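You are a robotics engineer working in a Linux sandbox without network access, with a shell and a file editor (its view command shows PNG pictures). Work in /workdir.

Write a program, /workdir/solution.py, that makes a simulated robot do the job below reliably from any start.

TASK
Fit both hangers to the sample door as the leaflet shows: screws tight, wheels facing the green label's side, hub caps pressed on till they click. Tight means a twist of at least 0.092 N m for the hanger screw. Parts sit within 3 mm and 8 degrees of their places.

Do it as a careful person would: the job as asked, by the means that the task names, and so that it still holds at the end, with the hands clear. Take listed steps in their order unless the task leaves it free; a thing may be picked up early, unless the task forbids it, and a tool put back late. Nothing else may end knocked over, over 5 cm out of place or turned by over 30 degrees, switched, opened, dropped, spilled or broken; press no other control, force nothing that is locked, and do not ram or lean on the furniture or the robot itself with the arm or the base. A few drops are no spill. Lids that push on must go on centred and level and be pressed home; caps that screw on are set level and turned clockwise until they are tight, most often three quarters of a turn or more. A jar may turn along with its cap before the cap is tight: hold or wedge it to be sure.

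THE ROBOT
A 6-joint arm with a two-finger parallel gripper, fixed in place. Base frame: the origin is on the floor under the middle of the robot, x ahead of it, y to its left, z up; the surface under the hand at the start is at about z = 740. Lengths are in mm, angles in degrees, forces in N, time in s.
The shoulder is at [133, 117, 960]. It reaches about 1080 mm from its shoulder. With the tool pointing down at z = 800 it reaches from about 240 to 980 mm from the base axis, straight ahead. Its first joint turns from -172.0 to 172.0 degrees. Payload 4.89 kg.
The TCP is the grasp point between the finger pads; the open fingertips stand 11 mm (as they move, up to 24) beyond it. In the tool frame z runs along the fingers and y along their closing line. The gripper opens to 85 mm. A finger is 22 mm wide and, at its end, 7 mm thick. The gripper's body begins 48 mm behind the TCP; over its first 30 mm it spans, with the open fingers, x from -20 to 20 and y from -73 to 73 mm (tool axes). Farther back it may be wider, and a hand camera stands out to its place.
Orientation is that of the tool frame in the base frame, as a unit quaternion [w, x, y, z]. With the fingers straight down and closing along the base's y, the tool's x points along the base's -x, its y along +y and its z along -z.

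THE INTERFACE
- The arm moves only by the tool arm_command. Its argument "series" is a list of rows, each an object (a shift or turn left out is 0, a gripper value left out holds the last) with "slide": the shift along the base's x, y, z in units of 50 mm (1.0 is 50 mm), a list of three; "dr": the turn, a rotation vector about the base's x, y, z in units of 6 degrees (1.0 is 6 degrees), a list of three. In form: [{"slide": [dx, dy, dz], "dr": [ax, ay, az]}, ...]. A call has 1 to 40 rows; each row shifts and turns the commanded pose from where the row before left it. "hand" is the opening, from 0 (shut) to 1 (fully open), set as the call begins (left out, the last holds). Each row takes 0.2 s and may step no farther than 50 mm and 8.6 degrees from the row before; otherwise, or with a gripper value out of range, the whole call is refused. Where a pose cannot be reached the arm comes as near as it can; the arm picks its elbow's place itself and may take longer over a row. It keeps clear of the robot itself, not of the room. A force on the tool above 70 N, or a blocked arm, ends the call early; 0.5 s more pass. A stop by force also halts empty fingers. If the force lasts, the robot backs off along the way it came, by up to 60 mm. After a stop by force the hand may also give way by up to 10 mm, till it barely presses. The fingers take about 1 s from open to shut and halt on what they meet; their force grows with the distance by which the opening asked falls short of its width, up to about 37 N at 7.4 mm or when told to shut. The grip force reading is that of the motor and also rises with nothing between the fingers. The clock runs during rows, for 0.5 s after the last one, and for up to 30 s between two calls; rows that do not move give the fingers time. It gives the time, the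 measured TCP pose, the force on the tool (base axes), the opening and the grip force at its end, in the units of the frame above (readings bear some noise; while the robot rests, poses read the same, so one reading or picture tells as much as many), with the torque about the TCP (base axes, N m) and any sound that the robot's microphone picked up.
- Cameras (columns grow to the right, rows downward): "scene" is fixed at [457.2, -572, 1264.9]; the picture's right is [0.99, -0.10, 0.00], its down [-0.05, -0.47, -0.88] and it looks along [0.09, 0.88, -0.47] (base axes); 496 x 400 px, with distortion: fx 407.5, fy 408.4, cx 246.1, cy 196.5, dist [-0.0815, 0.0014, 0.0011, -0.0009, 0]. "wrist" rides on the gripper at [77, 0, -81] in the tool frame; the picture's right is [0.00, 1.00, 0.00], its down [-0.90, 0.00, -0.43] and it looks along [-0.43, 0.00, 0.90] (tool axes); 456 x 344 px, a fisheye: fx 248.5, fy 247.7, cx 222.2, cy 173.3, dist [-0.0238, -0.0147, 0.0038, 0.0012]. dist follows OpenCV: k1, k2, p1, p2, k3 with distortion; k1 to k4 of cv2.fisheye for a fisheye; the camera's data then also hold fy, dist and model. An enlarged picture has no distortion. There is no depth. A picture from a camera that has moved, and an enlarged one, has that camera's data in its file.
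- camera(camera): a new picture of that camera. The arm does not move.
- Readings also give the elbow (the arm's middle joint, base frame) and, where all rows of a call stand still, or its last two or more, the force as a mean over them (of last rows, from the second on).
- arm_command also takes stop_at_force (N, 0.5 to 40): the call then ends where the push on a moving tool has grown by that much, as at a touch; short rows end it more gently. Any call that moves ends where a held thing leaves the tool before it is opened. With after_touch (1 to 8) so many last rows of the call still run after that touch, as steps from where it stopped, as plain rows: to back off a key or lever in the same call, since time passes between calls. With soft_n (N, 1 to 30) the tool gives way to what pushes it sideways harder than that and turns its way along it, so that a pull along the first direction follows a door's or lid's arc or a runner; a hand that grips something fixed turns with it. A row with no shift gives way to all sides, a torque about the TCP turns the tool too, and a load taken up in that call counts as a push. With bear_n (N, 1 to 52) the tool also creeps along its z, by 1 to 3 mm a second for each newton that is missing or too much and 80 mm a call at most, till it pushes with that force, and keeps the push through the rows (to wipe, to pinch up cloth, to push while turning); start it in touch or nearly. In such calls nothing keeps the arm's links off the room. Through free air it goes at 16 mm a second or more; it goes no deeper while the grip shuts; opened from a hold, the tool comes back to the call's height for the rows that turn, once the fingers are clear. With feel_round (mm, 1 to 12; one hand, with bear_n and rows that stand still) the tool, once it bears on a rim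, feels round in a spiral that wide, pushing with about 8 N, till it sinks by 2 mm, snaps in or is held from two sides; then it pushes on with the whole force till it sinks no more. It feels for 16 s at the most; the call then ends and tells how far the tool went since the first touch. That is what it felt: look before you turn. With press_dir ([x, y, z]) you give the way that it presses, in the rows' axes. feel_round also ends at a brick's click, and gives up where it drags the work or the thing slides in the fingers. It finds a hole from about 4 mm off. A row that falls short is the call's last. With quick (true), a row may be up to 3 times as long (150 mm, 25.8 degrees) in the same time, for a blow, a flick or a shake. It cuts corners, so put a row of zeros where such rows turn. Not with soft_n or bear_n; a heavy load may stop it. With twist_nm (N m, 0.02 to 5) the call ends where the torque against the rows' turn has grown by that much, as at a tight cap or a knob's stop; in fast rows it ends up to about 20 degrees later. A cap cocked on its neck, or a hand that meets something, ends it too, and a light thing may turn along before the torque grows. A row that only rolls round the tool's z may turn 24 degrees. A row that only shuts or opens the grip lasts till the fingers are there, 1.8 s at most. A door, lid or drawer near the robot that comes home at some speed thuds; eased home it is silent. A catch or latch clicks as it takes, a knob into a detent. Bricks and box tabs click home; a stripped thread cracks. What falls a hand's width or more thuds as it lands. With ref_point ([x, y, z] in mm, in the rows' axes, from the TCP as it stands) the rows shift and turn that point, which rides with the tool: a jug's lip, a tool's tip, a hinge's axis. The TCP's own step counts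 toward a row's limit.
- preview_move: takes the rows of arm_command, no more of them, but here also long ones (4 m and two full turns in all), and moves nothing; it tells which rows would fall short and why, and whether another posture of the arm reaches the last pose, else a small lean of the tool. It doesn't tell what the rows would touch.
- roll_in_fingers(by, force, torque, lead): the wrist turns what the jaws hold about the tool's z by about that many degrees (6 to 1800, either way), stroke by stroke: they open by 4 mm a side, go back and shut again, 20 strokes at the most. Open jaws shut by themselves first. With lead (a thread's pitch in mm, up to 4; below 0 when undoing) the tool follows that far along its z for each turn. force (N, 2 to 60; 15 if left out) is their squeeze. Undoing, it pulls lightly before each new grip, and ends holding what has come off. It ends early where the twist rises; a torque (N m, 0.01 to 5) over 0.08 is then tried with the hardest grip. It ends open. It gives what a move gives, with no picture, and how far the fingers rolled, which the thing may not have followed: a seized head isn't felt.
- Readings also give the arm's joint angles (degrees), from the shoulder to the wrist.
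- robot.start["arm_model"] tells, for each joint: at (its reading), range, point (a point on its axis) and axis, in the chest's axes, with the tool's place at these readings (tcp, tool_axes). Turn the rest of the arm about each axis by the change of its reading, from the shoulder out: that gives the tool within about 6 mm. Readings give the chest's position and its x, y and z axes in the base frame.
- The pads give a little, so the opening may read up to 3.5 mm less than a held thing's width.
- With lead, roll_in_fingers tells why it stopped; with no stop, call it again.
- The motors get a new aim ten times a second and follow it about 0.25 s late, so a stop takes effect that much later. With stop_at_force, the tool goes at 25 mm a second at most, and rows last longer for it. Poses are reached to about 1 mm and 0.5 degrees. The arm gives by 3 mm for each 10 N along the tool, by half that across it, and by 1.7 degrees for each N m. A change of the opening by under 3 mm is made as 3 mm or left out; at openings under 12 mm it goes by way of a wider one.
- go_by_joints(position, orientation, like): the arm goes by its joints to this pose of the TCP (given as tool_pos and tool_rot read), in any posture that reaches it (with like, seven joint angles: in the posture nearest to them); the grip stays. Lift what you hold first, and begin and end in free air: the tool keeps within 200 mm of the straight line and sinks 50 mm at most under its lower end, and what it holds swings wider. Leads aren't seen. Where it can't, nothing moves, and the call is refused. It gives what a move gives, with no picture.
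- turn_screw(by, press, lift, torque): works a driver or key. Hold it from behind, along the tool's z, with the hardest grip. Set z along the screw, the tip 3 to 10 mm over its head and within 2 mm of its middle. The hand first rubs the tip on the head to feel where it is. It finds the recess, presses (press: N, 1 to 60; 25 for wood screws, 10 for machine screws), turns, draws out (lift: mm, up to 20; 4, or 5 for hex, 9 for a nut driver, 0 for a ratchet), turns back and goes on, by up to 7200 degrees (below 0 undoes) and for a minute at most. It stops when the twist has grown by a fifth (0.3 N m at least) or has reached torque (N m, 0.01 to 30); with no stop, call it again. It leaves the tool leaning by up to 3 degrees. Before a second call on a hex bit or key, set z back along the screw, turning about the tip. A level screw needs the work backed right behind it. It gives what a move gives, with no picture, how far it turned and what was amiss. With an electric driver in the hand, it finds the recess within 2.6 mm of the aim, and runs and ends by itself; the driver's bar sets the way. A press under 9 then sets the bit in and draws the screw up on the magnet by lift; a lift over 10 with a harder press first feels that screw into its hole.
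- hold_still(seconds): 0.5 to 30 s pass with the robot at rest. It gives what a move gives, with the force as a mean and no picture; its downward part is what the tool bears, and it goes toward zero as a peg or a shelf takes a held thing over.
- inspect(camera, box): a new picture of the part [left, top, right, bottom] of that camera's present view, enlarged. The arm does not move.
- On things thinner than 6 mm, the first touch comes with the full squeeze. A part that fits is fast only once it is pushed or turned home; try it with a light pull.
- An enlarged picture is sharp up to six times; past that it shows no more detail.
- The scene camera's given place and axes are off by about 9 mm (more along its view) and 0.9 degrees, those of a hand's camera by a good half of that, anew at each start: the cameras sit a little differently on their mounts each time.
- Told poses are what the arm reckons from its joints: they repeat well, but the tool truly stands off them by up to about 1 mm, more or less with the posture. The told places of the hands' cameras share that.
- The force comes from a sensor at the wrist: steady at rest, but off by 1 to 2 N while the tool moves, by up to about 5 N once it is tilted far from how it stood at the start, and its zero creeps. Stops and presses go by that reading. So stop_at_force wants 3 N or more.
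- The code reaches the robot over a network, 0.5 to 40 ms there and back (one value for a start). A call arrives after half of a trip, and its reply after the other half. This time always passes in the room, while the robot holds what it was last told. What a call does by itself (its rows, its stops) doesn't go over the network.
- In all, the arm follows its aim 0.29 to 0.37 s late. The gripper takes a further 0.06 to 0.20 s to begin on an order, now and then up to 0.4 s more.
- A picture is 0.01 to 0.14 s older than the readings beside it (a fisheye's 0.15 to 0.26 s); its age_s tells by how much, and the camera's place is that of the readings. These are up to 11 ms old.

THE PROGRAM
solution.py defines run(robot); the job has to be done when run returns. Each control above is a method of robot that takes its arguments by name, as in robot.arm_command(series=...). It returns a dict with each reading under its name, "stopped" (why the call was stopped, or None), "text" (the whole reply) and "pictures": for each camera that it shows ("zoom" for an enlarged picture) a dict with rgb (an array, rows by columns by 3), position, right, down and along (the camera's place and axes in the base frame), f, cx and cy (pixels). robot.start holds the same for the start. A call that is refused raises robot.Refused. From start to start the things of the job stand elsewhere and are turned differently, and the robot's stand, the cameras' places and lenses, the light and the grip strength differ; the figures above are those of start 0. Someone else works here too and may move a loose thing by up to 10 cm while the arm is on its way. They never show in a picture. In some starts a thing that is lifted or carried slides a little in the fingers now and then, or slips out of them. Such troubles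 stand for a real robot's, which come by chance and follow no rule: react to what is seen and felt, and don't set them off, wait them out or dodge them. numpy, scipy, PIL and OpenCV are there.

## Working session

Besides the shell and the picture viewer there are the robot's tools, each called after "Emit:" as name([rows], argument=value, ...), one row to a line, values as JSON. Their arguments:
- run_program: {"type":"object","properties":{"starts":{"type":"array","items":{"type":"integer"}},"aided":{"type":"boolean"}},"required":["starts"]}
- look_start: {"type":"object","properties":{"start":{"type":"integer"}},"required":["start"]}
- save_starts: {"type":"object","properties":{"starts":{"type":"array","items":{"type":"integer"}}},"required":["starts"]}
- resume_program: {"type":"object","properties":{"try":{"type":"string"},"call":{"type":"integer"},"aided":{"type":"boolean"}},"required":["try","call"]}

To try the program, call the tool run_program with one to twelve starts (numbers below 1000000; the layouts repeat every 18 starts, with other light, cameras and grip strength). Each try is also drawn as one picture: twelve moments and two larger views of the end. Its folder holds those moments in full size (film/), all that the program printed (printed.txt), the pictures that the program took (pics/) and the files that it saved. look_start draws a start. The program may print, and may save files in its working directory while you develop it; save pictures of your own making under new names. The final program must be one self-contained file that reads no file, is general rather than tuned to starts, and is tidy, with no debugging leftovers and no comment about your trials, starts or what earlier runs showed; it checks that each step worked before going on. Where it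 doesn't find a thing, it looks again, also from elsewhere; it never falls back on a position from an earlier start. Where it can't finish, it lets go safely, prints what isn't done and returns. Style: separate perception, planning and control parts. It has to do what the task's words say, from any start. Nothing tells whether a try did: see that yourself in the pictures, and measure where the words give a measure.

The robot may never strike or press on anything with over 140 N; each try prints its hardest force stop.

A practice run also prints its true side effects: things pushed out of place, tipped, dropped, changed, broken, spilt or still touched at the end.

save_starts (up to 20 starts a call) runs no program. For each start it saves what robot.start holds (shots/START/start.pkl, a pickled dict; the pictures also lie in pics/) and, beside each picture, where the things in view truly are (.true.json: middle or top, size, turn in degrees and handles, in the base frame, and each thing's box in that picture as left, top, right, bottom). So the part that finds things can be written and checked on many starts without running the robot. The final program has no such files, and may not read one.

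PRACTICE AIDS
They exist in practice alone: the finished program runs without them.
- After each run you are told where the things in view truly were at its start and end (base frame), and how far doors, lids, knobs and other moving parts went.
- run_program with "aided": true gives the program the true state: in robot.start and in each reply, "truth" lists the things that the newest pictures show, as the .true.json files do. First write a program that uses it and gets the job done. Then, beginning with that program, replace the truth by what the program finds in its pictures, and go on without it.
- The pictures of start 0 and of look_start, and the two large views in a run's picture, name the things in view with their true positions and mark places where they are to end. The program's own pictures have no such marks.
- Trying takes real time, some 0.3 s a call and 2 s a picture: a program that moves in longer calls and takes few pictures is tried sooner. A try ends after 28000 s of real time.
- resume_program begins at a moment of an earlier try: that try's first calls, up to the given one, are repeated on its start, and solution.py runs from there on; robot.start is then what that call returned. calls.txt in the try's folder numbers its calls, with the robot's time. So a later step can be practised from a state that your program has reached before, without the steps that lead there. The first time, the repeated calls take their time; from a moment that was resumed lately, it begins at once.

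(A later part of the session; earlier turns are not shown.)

Emit:
run_program(starts=[1,3,4,5,6,7,8,9,10,11], aided=true)

```text
start 1: the program ran to its end; ended at 1724 s after 1130 calls; force stops 0; side effects: none; picture: runs/044_start1/film.png
truly, at the start (base frame, mm): hanger bracket middle [673.0, 639.0, 753.0], turned 60.0 degrees; axle post middle [779.0, 337.0, 755.0], turned -132.0 degrees; nylon wheel middle [601.0, 457.0, 745.0], turned -41.0 degrees; hanger bracket middle [590.0, 377.0, 753.0], turned -145.0 degrees; axle post middle [502.0, 483.0, 755.0], turned 8.0 degrees; nylon wheel middle [646.0, 232.0, 745.0], turned -78.0 degrees; hanger screw middle [527.0, 242.0, 743.0], turned 82.0 degrees; hanger screw middle [845.0, 23.0, 743.0], turned 108.0 degrees; hub cap middle [693.0, 329.0, 745.0], turned 100.0 degrees; hanger screw middle [636.0, 123.0, 744.0], turned -175.0 degrees; hanger screw middle [577.0, 82.0, 743.0], turned -178.0 degrees; hub cap middle [672.0, 281.0, 745.0], turned -19.0 degrees; screw block middle [670.0, 40.0, 750.0], turned -90.0 degrees; electric cross screwdriver middle [844.0, 138.0, 899.0], turned -86.0 degrees; way bar (green end pushed in: it drives in; red: o middle [839.0, 137.0, 848.0], slid to 5.0 (shut -5.0, open 5.0); electric cross screwdriver shaft middle [844.0, 138.0, 795.0], turned to -0.0 degrees (shut 0.0, open 360.0)
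truly, at the end (base frame, mm): hanger bracket middle [735.0, 195.0, 855.0], turned -90.0 degrees; axle post middle [779.0, 337.0, 755.0], turned -132.0 degrees; nylon wheel middle [601.0, 457.0, 745.0], turned -41.0 degrees; hanger bracket middle [735.0, 425.0, 855.0], turned 90.0 degrees; axle post middle [724.0, 425.0, 872.0], turned -90.0 degrees; nylon wheel middle [646.0, 232.0, 745.0], turned -78.0 degrees; hanger screw middle [735.0, 397.0, 839.0], turned -95.0 degrees; hub cap middle [693.0, 329.0, 745.0], turned 100.0 degrees; hanger screw middle [735.0, 223.0, 839.0], turned 114.0 degrees; hub cap middle [672.0, 281.0, 745.0], turned -19.0 degrees; way bar (green end pushed in: it drives in; red: o middle [840.0, 137.0, 848.0], slid to 5.0 (shut -5.0, open 5.0); electric cross screwdriver shaft middle [846.0, 138.0, 795.0], turned to -8897.6 degrees (shut 0.0, open 360.0); electric cross screwdriver middle [845.0, 136.0, 899.0], turned -86.0 degrees; tool block middle [846.0, 138.0, 775.0], turned -86.0 degrees; hanger leaflet middle [969.0, 454.0, 873.0], turned -76.0 degrees; screw block middle [670.0, 40.0, 750.0], turned -90.0 degrees
truly, parts that move: way bar (green end pushed in: it drives in; red: o slides from -5 (shut) to 5 (open) mm: 5 at the start, 5 to 5 on the way, 5 at the end; electric cross screwdriver shaft turns from 0 (shut) to 360 (open) degrees: -0 at the start, -8897.6 to -0 on the way, -8897.6 at the end; fittings box lid flap turns from 90 (shut) to 0 (open) degrees: 0 at the start, 0 to 0 on the way, 0 at the end; fittings box left lid wing turns from 90 (shut) to 0 (open) degrees: 0 at the start, 0 to 0 on the way, 0 at the end; fittings box lid turns from 90 (shut) to 0 (open) degrees: 0 at the start, 0 to 0 on the way, 0 at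 the end; fittings box right lid wing turns from 90 (shut) to 0 (open) degrees: 0 at the start, 0 to 0 on the way, 0 at the end; fittings box left back ear turns from 90 (shut) to 0 (open) degrees: 0 at the start, 0 to 0 on the way, 0 at the end
Stopped: the right post could not be fitted.
Not done: right post, left wheel, right wheel, left cap, right cap.

start 3: the program ran to its end; ended at 1510 s after 924 calls; force stops 0; side effects: none; picture: runs/044_start3/film.png
truly, at the start (base frame, mm): hanger bracket middle [832.0, 405.0, 753.0], turned -67.0 degrees; axle post middle [581.0, 395.0, 755.0], turned 73.0 degrees; nylon wheel middle [736.0, 505.0, 745.0], turned -74.0 degrees; hanger bracket middle [646.0, 269.0, 753.0], turned 80.0 degrees; axle post middle [682.0, 557.0, 755.0], turned 96.0 degrees; nylon wheel middle [564.0, 47.0, 745.0], turned 156.0 degrees; hanger screw middle [567.0, 201.0, 743.0], turned -174.0 degrees; hanger screw middle [590.0, 143.0, 743.0], turned 70.0 degrees; hub cap middle [517.0, 135.0, 745.0], turned 73.0 degrees; hanger screw middle [610.0, 34.0, 743.0], turned 123.0 degrees; hanger screw middle [579.0, 306.0, 743.0], turned -115.0 degrees; hub cap middle [646.0, 382.0, 745.0], turned -36.0 degrees
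truly, at the end (base frame, mm): hanger bracket middle [735.0, 375.0, 855.0], turned -90.0 degrees; axle post middle [723.0, 146.0, 872.0], turned -90.0 degrees; nylon wheel middle [721.0, 375.0, 889.0], turned 89.0 degrees; hanger bracket middle [735.0, 146.0, 855.0], turned 90.0 degrees; axle post middle [724.0, 375.0, 872.0], turned -90.0 degrees; nylon wheel middle [721.0, 146.0, 888.0], turned 90.0 degrees; hanger screw middle [735.0, 347.0, 839.0], turned -65.0 degrees; hanger screw middle [735.0, 173.0, 839.0], turned 25.0 degrees; hub cap middle [710.0, 146.0, 889.0], turned 90.0 degrees; hanger screw middle [735.0, 117.0, 839.0], turned -155.0 degrees; hanger screw middle [735.0, 403.0, 839.0], turned 73.0 degrees; hub cap middle [710.0, 375.0, 889.0], turned 90.0 degrees; electric cross screwdriver middle [811.0, 31.0, 899.0], turned -118.0 degrees; way bar (green end pushed in: it drives in; red: o middle [806.0, 33.0, 848.0], slid to 5.0 (shut -5.0, open 5.0); electric cross screwdriver shaft middle [810.0, 29.0, 795.0], turned to -8924.0 degrees (shut 0.0, open 360.0); tool block middle [810.0, 29.0, 775.0], turned -119.0 degrees
truly, parts that move: way bar (green end pushed in: it drives in; red: o slides from -5 (shut) to 5 (open) mm: 5 at the start, 5 to 5 on the way, 5 at the end; electric cross screwdriver shaft turns from 0 (shut) to 360 (open) degrees: -0 at the start, -8924 to -0 on the way, -8924 at the end
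Both hangers are fitted.

start 4: the program ran to its end; ended at 992 s after 680 calls; force stops 0; side effects: none; picture: runs/044_start4/film.png
truly, at the start (base frame, mm): hanger bracket middle [590.0, 541.0, 753.0], turned 106.0 degrees; axle post middle [761.0, 619.0, 755.0], turned 131.0 degrees; nylon wheel middle [581.0, 390.0, 745.0], turned 76.0 degrees; hanger bracket middle [595.0, 662.0, 753.0], turned 77.0 degrees; axle post middle [734.0, 713.0, 755.0], turned -119.0 degrees; nylon wheel middle [544.0, 295.0, 745.0], turned -4.0 degrees; hanger screw middle [480.0, 284.0, 743.0], turned 63.0 degrees; hanger screw middle [473.0, 327.0, 743.0], turned -113.0 degrees; hub cap middle [522.0, 201.0, 745.0], turned -86.0 degrees; hub cap middle [501.0, 111.0, 745.0], turned -163.0 degrees; electric cross screwdriver middle [731.0, 109.0, 899.0], turned -69.0 degrees; way bar (green end pushed in: it drives in; red: o middle [726.0, 107.0, 848.0], slid to 5.0 (shut -5.0, open 5.0); rubber door stop middle [635.0, -60.0, 750.0], turned -90.0 degrees; fittings box lid flap middle [627.0, -173.0, 741.0], turned to 0.0 degrees (shut 90.0, open 0.0); pull handle middle [760.0, -60.0, 750.0], turned -2.0 degrees; tool block middle [732.0, 109.0, 775.0], turned -69.0 degrees
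truly, at the end (base frame, mm): hanger bracket middle [685.0, 295.0, 855.0], turned 90.0 degrees; axle post middle [761.0, 619.0, 755.0], turned 131.0 degrees; nylon wheel middle [581.0, 390.0, 745.0], turned 76.0 degrees; hanger bracket middle [685.0, 525.0, 855.0], turned 90.0 degrees; axle post middle [734.0, 713.0, 755.0], turned -119.0 degrees; nylon wheel middle [544.0, 295.0, 745.0], turned -4.0 degrees; hanger screw middle [685.0, 497.0, 851.0], turned -119.0 degrees; hanger screw middle [685.0, 553.0, 851.0], turned 120.0 degrees; hub cap middle [522.0, 201.0, 745.0], turned -86.0 degrees; hanger screw middle [685.0, 323.0, 851.0], turned 149.0 degrees; hanger screw middle [685.0, 267.0, 851.0], turned -149.0 degrees; hub cap middle [501.0, 111.0, 745.0], turned -163.0 degrees; electric cross screwdriver middle [729.0, 110.0, 899.0], turned -69.0 degrees; way bar (green end pushed in: it drives in; red: o middle [726.0, 108.0, 848.0], slid to 5.0 (shut -5.0, open 5.0); electric cross screwdriver shaft middle [732.0, 109.0, 795.0], turned to -195.2 degrees (shut 0.0, open 360.0); tool block middle [732.0, 109.0, 775.0], turned -69.0 degrees
truly, parts that move: way bar (green end pushed in: it drives in; red: o slides from -5 (shut) to 5 (open) mm: 5 at the start, 5 to 5 on the way, 5 at the end; fittings box lid flap turns from 90 (shut) to 0 (open) degrees: 0 at the start, 0 to 0 on the way, 0 at the end; electric cross screwdriver shaft turns from 0 (shut) to 360 (open) degrees: -0 at the start, -195.2 to -0 on the way, -195.2 at the end; fittings box right lid wing turns from 90 (shut) to 0 (open) degrees: 0 at the start, 0 to 0 on the way, 0 at the end; fittings box left lid wing turns from 90 (shut) to 0 (open) degrees: 0 at the start, 0 to 0 on the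 way, 0 at the end; fittings box left back ear turns from 90 (shut) to 0 (open) degrees: 0 at the start, 0 to 0 on the way, 0 at the end; fittings box lid turns from 90 (shut) to 0 (open) degrees: 0 at the start, 0 to 0 on the way, 0 at the end
Stopped: the screws could not be driven.
Not done: left bracket's left screw, left bracket's right screw, right bracket's left screw, right bracket's right screw, left post, right post, left wheel, right wheel, left cap, right cap.

start 5: the program ran to its end; ended at 729 s after 456 calls; force stops 0; side effects: hg screw4 is still touched; picture: runs/044_start5/film.png
truly, at the start (base frame, mm): hanger bracket middle [946.0, -264.0, 753.0], turned -26.0 degrees; axle post middle [655.0, -238.0, 755.0], turned 2.0 degrees; nylon wheel middle [697.0, -442.0, 745.0], turned 26.0 degrees; hanger bracket middle [859.0, -326.0, 753.0], turned -16.0 degrees; axle post middle [768.0, 2.0, 755.0], turned -130.0 degrees; nylon wheel middle [737.0, -85.0, 745.0], turned 68.0 degrees; hanger screw middle [507.0, -230.0, 743.0], turned 136.0 degrees; hanger screw middle [476.0, -387.0, 743.0], turned 84.0 degrees; hub cap middle [445.0, -448.0, 745.0], turned 107.0 degrees; hanger screw middle [606.0, -403.0, 743.0], turned 118.0 degrees; hanger screw middle [561.0, -306.0, 744.0], turned -131.0 degrees; hub cap middle [787.0, -141.0, 745.0], turned -62.0 degrees
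truly, at the end (base frame, mm): hanger bracket middle [856.0, -184.0, 855.0], turned 45.0 degrees; axle post middle [655.0, -238.0, 755.0], turned 2.0 degrees; nylon wheel middle [697.0, -442.0, 745.0], turned 26.0 degrees; hanger bracket middle [693.0, -346.0, 855.0], turned 45.0 degrees; axle post middle [768.0, 2.0, 755.0], turned -130.0 degrees; nylon wheel middle [737.0, -85.0, 745.0], turned 68.0 degrees; hanger screw middle [507.0, -230.0, 743.0], turned 136.0 degrees; hanger screw middle [875.0, -164.0, 851.0], turned 76.0 degrees; hub cap middle [445.0, -448.0, 745.0], turned 107.0 degrees; hanger screw middle [606.0, -419.0, 743.0], turned 119.0 degrees; hanger screw middle [836.0, -203.0, 877.0], turned 19.0 degrees; hub cap middle [787.0, -141.0, 745.0], turned -62.0 degrees; hanger leaflet middle [977.0, -494.0, 873.0], turned -132.0 degrees; screw block middle [538.0, -410.0, 750.0], turned -135.0 degrees; electric cross screwdriver middle [604.0, -529.0, 899.0], turned -133.0 degrees; way bar (green end pushed in: it drives in; red: o middle [601.0, -526.0, 848.0], slid to 5.0 (shut -5.0, open 5.0)
truly, parts that move: way bar (green end pushed in: it drives in; red: o slides from -5 (shut) to 5 (open) mm: 5 at the start, 5 to 5 on the way, 5 at the end; electric cross screwdriver shaft turns from 0 (shut) to 360 (open) degrees: -0 at the start, -0 to -0 on the way, -0 at the end
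Stopped: there is no place for a screw.
Not done: left bracket's left screw, left bracket's right screw, right bracket's left screw, right bracket's right screw, left post, right post, left wheel, right wheel, left cap, right cap.

start 6: the program ran to its end; ended at 1445 s after 960 calls; force stops 0; side effects: none; picture: runs/044_start6/film.png
truly, at the start (base frame, mm): hanger bracket middle [710.0, 556.0, 753.0], turned 180.0 degrees; axle post middle [459.0, 494.0, 755.0], turned -27.0 degrees; nylon wheel middle [611.0, 611.0, 745.0], turned -48.0 degrees; hanger bracket middle [616.0, 705.0, 753.0], turned 135.0 degrees; axle post middle [693.0, 392.0, 755.0], turned -146.0 degrees; nylon wheel middle [477.0, 112.0, 745.0], turned 180.0 degrees; hanger screw middle [479.0, 229.0, 743.0], turned 42.0 degrees; hanger screw middle [630.0, 130.0, 743.0], turned -177.0 degrees; hub cap middle [522.0, 53.0, 745.0], turned 163.0 degrees; electric cross screwdriver middle [755.0, 130.0, 899.0], turned -90.0 degrees; screw block middle [570.0, 90.0, 750.0], turned -90.0 degrees; way bar (green end pushed in: it drives in; red: o middle [750.0, 130.0, 848.0], slid to 5.0 (shut -5.0, open 5.0)
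truly, at the end (base frame, mm): hanger bracket middle [635.0, 475.0, 855.0], turned 90.0 degrees; axle post middle [624.0, 245.0, 872.0], turned -90.0 degrees; nylon wheel middle [621.0, 475.0, 889.0], turned 90.0 degrees; hanger bracket middle [635.0, 245.0, 855.0], turned 90.0 degrees; axle post middle [624.0, 475.0, 872.0], turned -89.0 degrees; nylon wheel middle [620.0, 245.0, 888.0], turned -5.0 degrees; hub cap middle [662.0, 328.0, 745.0], turned 94.0 degrees; hanger screw middle [635.0, 273.0, 839.0], turned 11.0 degrees; hanger screw middle [635.0, 447.0, 839.0], turned -83.0 degrees; way bar (green end pushed in: it drives in; red: o middle [752.0, 128.0, 849.0], slid to 5.0 (shut -5.0, open 5.0); tool block middle [755.0, 130.0, 775.0], turned -90.0 degrees; electric cross screwdriver middle [757.0, 127.0, 899.0], turned -90.0 degrees; screw block middle [570.0, 90.0, 750.0], turned -90.0 degrees; hanger leaflet middle [914.0, 473.0, 873.0], turned -81.0 degrees; pull handle middle [710.0, -110.0, 750.0], turned -2.0 degrees; rubber door stop middle [585.0, -110.0, 750.0], turned -90.0 degrees
truly, parts that move: way bar (green end pushed in: it drives in; red: o slides from -5 (shut) to 5 (open) mm: 5 at the start, 5 to 5 on the way, 5 at the end; electric cross screwdriver shaft turns from 0 (shut) to 360 (open) degrees: -0 at the start, -8930.1 to -0 on the way, -8930.1 at the end; fittings box lid flap turns from 90 (shut) to 0 (open) degrees: 0 at the start, 0 to 0 on the way, 0 at the end
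Stopped: the right cap could not be fitted.
Not done: right cap.

start 7: the program ran to its end; ended at 1402 s after 897 calls; force stops 0; side effects: none; picture: runs/044_start7/film.png
truly, at the start (base frame, mm): hanger bracket middle [511.0, 450.0, 753.0], turned 84.0 degrees; axle post middle [577.0, 502.0, 755.0], turned 154.0 degrees; nylon wheel middle [462.0, 224.0, 745.0], turned -77.0 degrees; hanger bracket middle [660.0, 638.0, 753.0], turned 66.0 degrees; axle post middle [456.0, 526.0, 755.0], turned 95.0 degrees; nylon wheel middle [546.0, 205.0, 745.0], turned -108.0 degrees; hub cap middle [445.0, 481.0, 745.0], turned -174.0 degrees; hanger screw middle [485.0, 106.0, 743.0], turned 130.0 degrees; hub cap middle [626.0, -91.0, 745.0], turned 33.0 degrees
truly, at the end (base frame, mm): hanger bracket middle [635.0, 425.0, 855.0], turned -90.0 degrees; axle post middle [624.0, 425.0, 872.0], turned -90.0 degrees; nylon wheel middle [621.0, 196.0, 888.0], turned -90.0 degrees; hanger bracket middle [635.0, 195.0, 855.0], turned 90.0 degrees; axle post middle [623.0, 196.0, 872.0], turned -90.0 degrees; nylon wheel middle [621.0, 425.0, 888.0], turned -178.0 degrees; hanger screw middle [635.0, 453.0, 839.0], turned 83.0 degrees; hanger screw middle [635.0, 397.0, 839.0], turned 175.0 degrees; hub cap middle [610.0, 425.0, 889.0], turned 90.0 degrees; hanger screw middle [635.0, 223.0, 839.0], turned 112.0 degrees; hanger screw middle [635.0, 167.0, 839.0], turned -146.0 degrees; hub cap middle [610.0, 196.0, 889.0], turned 90.0 degrees; electric cross screwdriver middle [708.0, 30.0, 899.0], turned -54.0 degrees; way bar (green end pushed in: it drives in; red: o middle [705.0, 27.0, 848.0], slid to 5.0 (shut -5.0, open 5.0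); electric cross screwdriver shaft middle [711.0, 29.0, 795.0], turned to -8895.8 degrees (shut 0.0, open 360.0); screw block middle [570.0, 40.0, 750.0], turned -90.0 degrees
truly, parts that move: way bar (green end pushed in: it drives in; red: o slides from -5 (shut) to 5 (open) mm: 5 at the start, 5 to 5 on the way, 5 at the end; electric cross screwdriver shaft turns from 0 (shut) to 360 (open) degrees: -0 at the start, -8895.8 to -0 on the way, -8895.8 at the end; fittings box lid flap turns from 90 (shut) to 0 (open) degrees: 0 at the start, 0 to 0 on the way, 0 at the end
Both hangers are fitted.

start 8: the program ran to its end; ended at 3777 s after 2303 calls; force stops 0; side effects: none; picture: runs/044_start8/film.png
truly, at the start (base frame, mm): hanger bracket middle [450.0, 670.0, 753.0], turned -17.0 degrees; axle post middle [508.0, 597.0, 755.0], turned -60.0 degrees; nylon wheel middle [571.0, 363.0, 745.0], turned -82.0 degrees; hanger bracket middle [519.0, 442.0, 753.0], turned 18.0 degrees; axle post middle [583.0, 559.0, 755.0], turned 99.0 degrees; hanger screw middle [508.0, 263.0, 743.0], turned 145.0 degrees; hub cap middle [591.0, 431.0, 745.0], turned -53.0 degrees; hub cap middle [417.0, 326.0, 745.0], turned 108.0 degrees
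truly, at the end (base frame, mm): hanger bracket middle [635.0, 245.0, 855.0], turned 91.0 degrees; axle post middle [624.0, 475.0, 872.0], turned -90.0 degrees; nylon wheel middle [621.0, 475.0, 888.0], turned 90.0 degrees; hanger bracket middle [635.0, 475.0, 855.0], turned 90.0 degrees; axle post middle [623.0, 245.0, 872.0], turned -89.0 degrees; nylon wheel middle [621.0, 245.0, 888.0], turned 91.0 degrees; hanger screw middle [635.0, 447.0, 839.0], turned -78.0 degrees; hanger screw middle [635.0, 273.0, 839.0], turned -49.0 degrees; hub cap middle [610.0, 475.0, 889.0], turned 90.0 degrees; hanger screw middle [635.0, 503.0, 839.0], turned 70.0 degrees; hanger screw middle [635.0, 217.0, 839.0], turned -64.0 degrees; hub cap middle [610.0, 245.0, 889.0], turned 91.0 degrees; electric cross screwdriver middle [653.0, 15.0, 899.0], turned -85.0 degrees; way bar (green end pushed in: it drives in; red: o middle [647.0, 16.0, 848.0], slid to 5.0 (shut -5.0, open 5.0); screw block middle [570.0, 90.0, 750.0], turned -90.0 degrees; electric cross screwdriver shaft middle [652.0, 17.0, 795.0], turned to -8996.3 degrees (shut 0.0, open 360.0)
truly, parts that move: way bar (green end pushed in: it drives in; red: o slides from -5 (shut) to 5 (open) mm: 5 at the start, 5 to 5 on the way, 5 at the end; electric cross screwdriver shaft turns from 0 (shut) to 360 (open) degrees: -0 at the start, -8996.3 to -0 on the way, -8996.3 at the end; fittings box lid flap turns from 90 (shut) to 0 (open) degrees: 0 at the start, 0 to 0 on the way, 0 at the end; fittings box right lid wing turns from 90 (shut) to 0 (open) degrees: 0 at the start, 0 to 0 on the way, 0 at the end; fittings box lid turns from 90 (shut) to 0 (open) degrees: 0 at the start, 0 to 0 on the way, 0 at the end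; fittings box left lid wing turns from 90 (shut) to 0 (open) degrees: 0 at the start, 0 to 0 on the way, 0 at the end; fittings box left back ear turns from 90 (shut) to 0 (open) degrees: 0 at the start, 0 to 0 on the way, 0 at the end; fittings box right back ear turns from 90 (shut) to 0 (open) degrees: 0 at the start, 0 to 0 on the way, 0 at the end
Both hangers are fitted.

start 9: the program ran to its end; ended at 1063 s after 723 calls; force stops 0; side effects: none; picture: runs/044_start9/film.png
truly, at the start (base frame, mm): hanger bracket middle [676.0, 556.0, 753.0], turned -5.0 degrees; axle post middle [587.0, 666.0, 755.0], turned 27.0 degrees; nylon wheel middle [698.0, 408.0, 745.0], turned 15.0 degrees; hanger bracket middle [538.0, 383.0, 753.0], turned 30.0 degrees; axle post middle [603.0, 245.0, 755.0], turned -47.0 degrees; nylon wheel middle [642.0, 333.0, 745.0], turned -104.0 degrees; hanger screw middle [625.0, 163.0, 743.0], turned -102.0 degrees; hub cap middle [784.0, 150.0, 745.0], turned 41.0 degrees; hanger screw middle [523.0, 187.0, 743.0], turned 137.0 degrees; hanger screw middle [595.0, 68.0, 743.0], turned -175.0 degrees; hub cap middle [554.0, 119.0, 745.0], turned -59.0 degrees
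truly, at the end (base frame, mm): hanger bracket middle [735.0, 475.0, 855.0], turned 90.0 degrees; axle post middle [587.0, 666.0, 755.0], turned 27.0 degrees; nylon wheel middle [698.0, 408.0, 745.0], turned 15.0 degrees; hanger bracket middle [735.0, 245.0, 855.0], turned 90.0 degrees; axle post middle [563.0, 267.0, 755.0], turned 6.0 degrees; nylon wheel middle [642.0, 333.0, 745.0], turned -104.0 degrees; hanger screw middle [735.0, 217.0, 851.0], turned 104.0 degrees; hub cap middle [554.0, 119.0, 745.0], turned -59.0 degrees; electric cross screwdriver middle [774.0, 42.0, 899.0], turned -87.0 degrees; way bar (green end pushed in: it drives in; red: o middle [768.0, 43.0, 849.0], slid to 5.0 (shut -5.0, open 5.0); electric cross screwdriver shaft middle [773.0, 44.0, 795.0], turned to -122.8 degrees (shut 0.0, open 360.0); tool block middle [772.0, 44.0, 775.0], turned -87.0 degrees; screw block middle [670.0, 90.0, 750.0], turned -90.0 degrees; pull handle middle [810.0, -110.0, 750.0], turned -2.0 degrees; rubber door stop middle [685.0, -110.0, 750.0], turned -90.0 degrees; fittings box lid flap middle [677.0, -223.0, 741.0], turned to 0.0 degrees (shut 90.0, open 0.0)
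truly, parts that move: way bar (green end pushed in: it drives in; red: o slides from -5 (shut) to 5 (open) mm: 5 at the start, 5 to 5 on the way, 5 at the end; electric cross screwdriver shaft turns from 0 (shut) to 360 (open) degrees: -0 at the start, -122.8 to -0 on the way, -122.8 at the end; fittings box lid flap turns from 90 (shut) to 0 (open) degrees: 0 at the start, 0 to 0 on the way, 0 at the end
Stopped: the screws could not be driven.
Not done: left bracket's left screw, left bracket's right screw, right bracket's left screw, right bracket's right screw, left post, right post, left wheel, right wheel, left cap, right cap.

start 10: the program ran to its end; ended at 1426 s after 915 calls; force stops 0; side effects: none; picture: runs/044_start10/film.png
truly, at the start (base frame, mm): hanger bracket middle [513.0, 770.0, 753.0], turned 54.0 degrees; axle post middle [621.0, 631.0, 755.0], turned 52.0 degrees; nylon wheel middle [523.0, 453.0, 745.0], turned 68.0 degrees; hanger bracket middle [405.0, 429.0, 753.0], turned 107.0 degrees; axle post middle [441.0, 581.0, 755.0], turned -8.0 degrees; nylon wheel middle [427.0, 235.0, 745.0], turned 0.0 degrees; hanger screw middle [467.0, 440.0, 743.0], turned 69.0 degrees; hanger screw middle [473.0, 218.0, 743.0], turned 142.0 degrees; hanger screw middle [447.0, 138.0, 743.0], turned 152.0 degrees; hanger screw middle [472.0, 364.0, 743.0], turned -117.0 degrees; hub cap middle [531.0, 360.0, 745.0], turned 108.0 degrees
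truly, at the end (base frame, mm): hanger bracket middle [585.0, 295.0, 855.0], turned -90.0 degrees; axle post middle [573.0, 525.0, 872.0], turned -90.0 degrees; nylon wheel middle [570.0, 525.0, 888.0], turned -90.0 degrees; hanger bracket middle [585.0, 525.0, 855.0], turned -90.0 degrees; axle post middle [573.0, 295.0, 872.0], turned -90.0 degrees; nylon wheel middle [571.0, 295.0, 888.0], turned -109.0 degrees; hanger screw middle [585.0, 497.0, 839.0], turned 83.0 degrees; hanger screw middle [585.0, 323.0, 839.0], turned 85.0 degrees; hub cap middle [559.0, 525.0, 889.0], turned -90.0 degrees; hanger screw middle [585.0, 267.0, 839.0], turned -112.0 degrees; hanger screw middle [585.0, 553.0, 839.0], turned 83.0 degrees; hub cap middle [560.0, 295.0, 889.0], turned -90.0 degrees; electric cross screwdriver middle [713.0, 167.0, 899.0], turned -74.0 degrees; way bar (green end pushed in: it drives in; red: o middle [707.0, 167.0, 849.0], slid to 5.0 (shut -5.0, open 5.0); screw block middle [520.0, 140.0, 750.0], turned -90.0 degrees; electric cross screwdriver shaft middle [711.0, 170.0, 795.0], turned to -9025.4 degrees (shut 0.0, open 360.0)
truly, parts that move: way bar (green end pushed in: it drives in; red: o slides from -5 (shut) to 5 (open) mm: 5 at the start, 5 to 5 on the way, 5 at the end; electric cross screwdriver shaft turns from 0 (shut) to 360 (open) degrees: -0 at the start, -9025.4 to -0 on the way, -9025.4 at the end; fittings box left lid wing turns from 90 (shut) to 0 (open) degrees: 0 at the start, 0 to 0 on the way, 0 at the end; fittings box lid flap turns from 90 (shut) to 0 (open) degrees: 0 at the start, 0 to 0 on the way, 0 at the end; fittings box lid turns from 90 (shut) to 0 (open) degrees: 0 at the start, 0 to 0 on the way, 0 at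 the end; fittings box left back ear turns from 90 (shut) to 0 (open) degrees: 0 at the start, 0 to 0 on the way, 0 at the end
Both hangers are fitted.

start 11: the program ran to its end; ended at 1704 s after 1094 calls; force stops 0; side effects: none; picture: runs/044_start11/film.png
truly, at the start (base frame, mm): hanger bracket middle [540.0, 364.0, 753.0], turned 100.0 degrees; axle post middle [568.0, 296.0, 755.0], turned -89.0 degrees; nylon wheel middle [498.0, 533.0, 745.0], turned -114.0 degrees; hanger bracket middle [750.0, 686.0, 753.0], turned 125.0 degrees; axle post middle [589.0, 644.0, 755.0], turned -126.0 degrees; nylon wheel middle [818.0, 509.0, 745.0], turned -17.0 degrees; hanger screw middle [638.0, 9.0, 743.0], turned -33.0 degrees; hanger screw middle [497.0, 174.0, 743.0], turned 129.0 degrees; hub cap middle [812.0, 372.0, 745.0], turned 97.0 degrees; hanger screw middle [514.0, 46.0, 743.0], turned -136.0 degrees; hub cap middle [500.0, 283.0, 745.0], turned 67.0 degrees; electric cross screwdriver middle [760.0, 157.0, 899.0], turned -83.0 degrees; way bar (green end pushed in: it drives in; red: o middle [756.0, 156.0, 848.0], slid to 5.0 (shut -5.0, open 5.0); screw block middle [620.0, 90.0, 750.0], turned -90.0 degrees; tool block middle [762.0, 157.0, 775.0], turned -83.0 degrees; rubber door stop middle [635.0, -110.0, 750.0], turned -90.0 degrees
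truly, at the end (base frame, mm): hanger bracket middle [685.0, 475.0, 855.0], turned -90.0 degrees; axle post middle [674.0, 244.0, 872.0], turned -90.0 degrees; nylon wheel middle [671.0, 244.0, 888.0], turned 90.0 degrees; hanger bracket middle [685.0, 245.0, 855.0], turned 90.0 degrees; axle post middle [673.0, 475.0, 872.0], turned -90.0 degrees; nylon wheel middle [671.0, 475.0, 889.0], turned 90.0 degrees; hanger screw middle [685.0, 273.0, 839.0], turned 43.0 degrees; hanger screw middle [685.0, 447.0, 839.0], turned -153.0 degrees; hub cap middle [660.0, 475.0, 889.0], turned -90.0 degrees; hanger screw middle [685.0, 503.0, 839.0], turned 85.0 degrees; hanger screw middle [685.0, 217.0, 839.0], turned -156.0 degrees; hub cap middle [660.0, 244.0, 889.0], turned -90.0 degrees; electric cross screwdriver middle [761.0, 155.0, 899.0], turned -83.0 degrees; way bar (green end pushed in: it drives in; red: o middle [756.0, 155.0, 848.0], slid to 5.0 (shut -5.0, open 5.0); electric cross screwdriver shaft middle [761.0, 156.0, 795.0], turned to -8917.5 degrees (shut 0.0, open 360.0); tool block middle [761.0, 157.0, 775.0], turned -83.0 degrees
truly, parts that move: way bar (green end pushed in: it drives in; red: o slides from -5 (shut) to 5 (open) mm: 5 at the start, 5 to 5 on the way, 5 at the end; electric cross screwdriver shaft turns from 0 (shut) to 360 (open) degrees: -0 at the start, -8917.5 to -0 on the way, -8917.5 at the end; fittings box lid flap turns from 90 (shut) to 0 (open) degrees: 0 at the start, 0 to 0 on the way, 0 at the end; fittings box left lid wing turns from 90 (shut) to 0 (open) degrees: 0 at the start, 0 to 0 on the way, 0 at the end
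Both hangers are fitted.
```

```bash
cd /workdir; for s in 1 3 4 5 6 7 8 9 10 11; do echo "## $s"; grep -hE "SETBACK|real" runs/044_start$s/log.txt | sed -E 's/stopped in row ([0-9]+): the held thing left the tool[^[]*/LEFT\1 /; s/ None \[.*//; s/SETBACK //' | awk '{k=$0; sub(/^\[[0-9]+\] /,"",k); if(k==p){n++} else {if(n)printf " x%d",n+1; n=0; printf "\n%s",$0}; p=k} END{print ""}' | cut -c1-110 | tr '\n' ';'; echo; done
```

```text
## 1
;[171] a bracket has been moved;[254] a move was cut short LEFT28 [];[420] a screw slid in the fingers;[507] a move was cut short LEFT22 [];[690] the hand cannot get at a post x11;[1130] real 1470 cpu 271;
## 3
;[505] a move was cut short LEFT5 ['heard: click'];[537] a post slipped;[620] a move was cut short LEFT17 [];[788] there is no way to the left cap;[924] real 1233 cpu 151;
## 4
;[152] a bracket has been moved;[573] the driver cannot be set on the left bracket's left screw x4;[680] real 826 cpu 122;
## 5
;[126] there is no way to the left bracket x2;[287] the fingers missed a screw;[455] a screw slid in the fingers;[456] real 662 cpu 121;
## 6
;[168] there is no way to the right bracket;[563] there is no place for a post;[763] the hand cannot get at a cap x11;[960] real 1216 cpu 166;
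## 7
;[897] real 1132 cpu 115;
## 8
;[165] the fingers missed a bracket;[347] a move was cut short LEFT14 [];[622] a move was cut short LEFT9 ['heard: click'];[898] no post is to be seen x6;[2303] real 2645 cpu 701;
## 9
;[133] there is no way to the left bracket;[246] the left bracket does not go in;[630] the driver cannot be set on the left bracket's left screw x4;[723] real 949 cpu 180;
## 10
;[244] a screw has been moved;[777] there is no way to the left cap;[915] real 1126 cpu 116;
## 11
;[925] there is no way to the right cap;[947] a cap has been moved;[982] there is no way to the right cap x2;[1094] real 1333 cpu 137;
```

```bash
cd /workdir; wc -l src/*.py; ls dev runs | head -100
```

```text
   216 src/a_geometry.py
   200 src/b_parts.py
   220 src/c_fit.py
   257 src/d_scene.py
   185 src/e_plan.py
   184 src/e_qgrasp.py
   189 src/f_control.py
   207 src/g_scout.py
   351 src/h_fitter.py
    97 src/i_job.py
  2106 total
dev:
ba1.py
base.py
cal18.pkl
cal2.npy
dh.py
dims.py
e1.py
e2.py
e3.py
e4.py
ed.py
l1.py
l10.py
l11.py
l12.py
l2.py
l3.py
l4.py
l5.py
l6.py
l7.py
l8.py
l9.py
lib.py
loose0.pkl
loose1.pkl
loose10.pkl
loose11.pkl
loose12.pkl
loose13.pkl
loose14.pkl
loose15.pkl
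loose16.pkl
loose17.pkl
loose2.pkl
loose3.pkl
loose4.pkl
loose5.pkl
loose6.pkl
loose7.pkl
loose8.pkl
loose9.pkl
m1.py
m2.py
m3.py
m4.py
m5.py
m6.py
mk.sh
mk2.sh
mk3.sh
mont.py
off.py
res.sh
sum.sh
vm.py
x1.py
x10.py
x11.py
x12.py
x13.py
x14.py
x15.py
x16.py
x17.py
x2.py
x20.py
x21.py
x3.py
x4.py
x5.py
x6.py
x7.py
x8.py
x9.py
xh.py

runs:
002_start1
003_start2
004_start2
005_start2
006_start2
007_start0
008_start2
009_start2
010_start2
011_start2
012_start2
013_start2
014_start2
015_start2
016_start2
017_start2
018_start2
019_start2
020_start2
021_start2
022_start2
```

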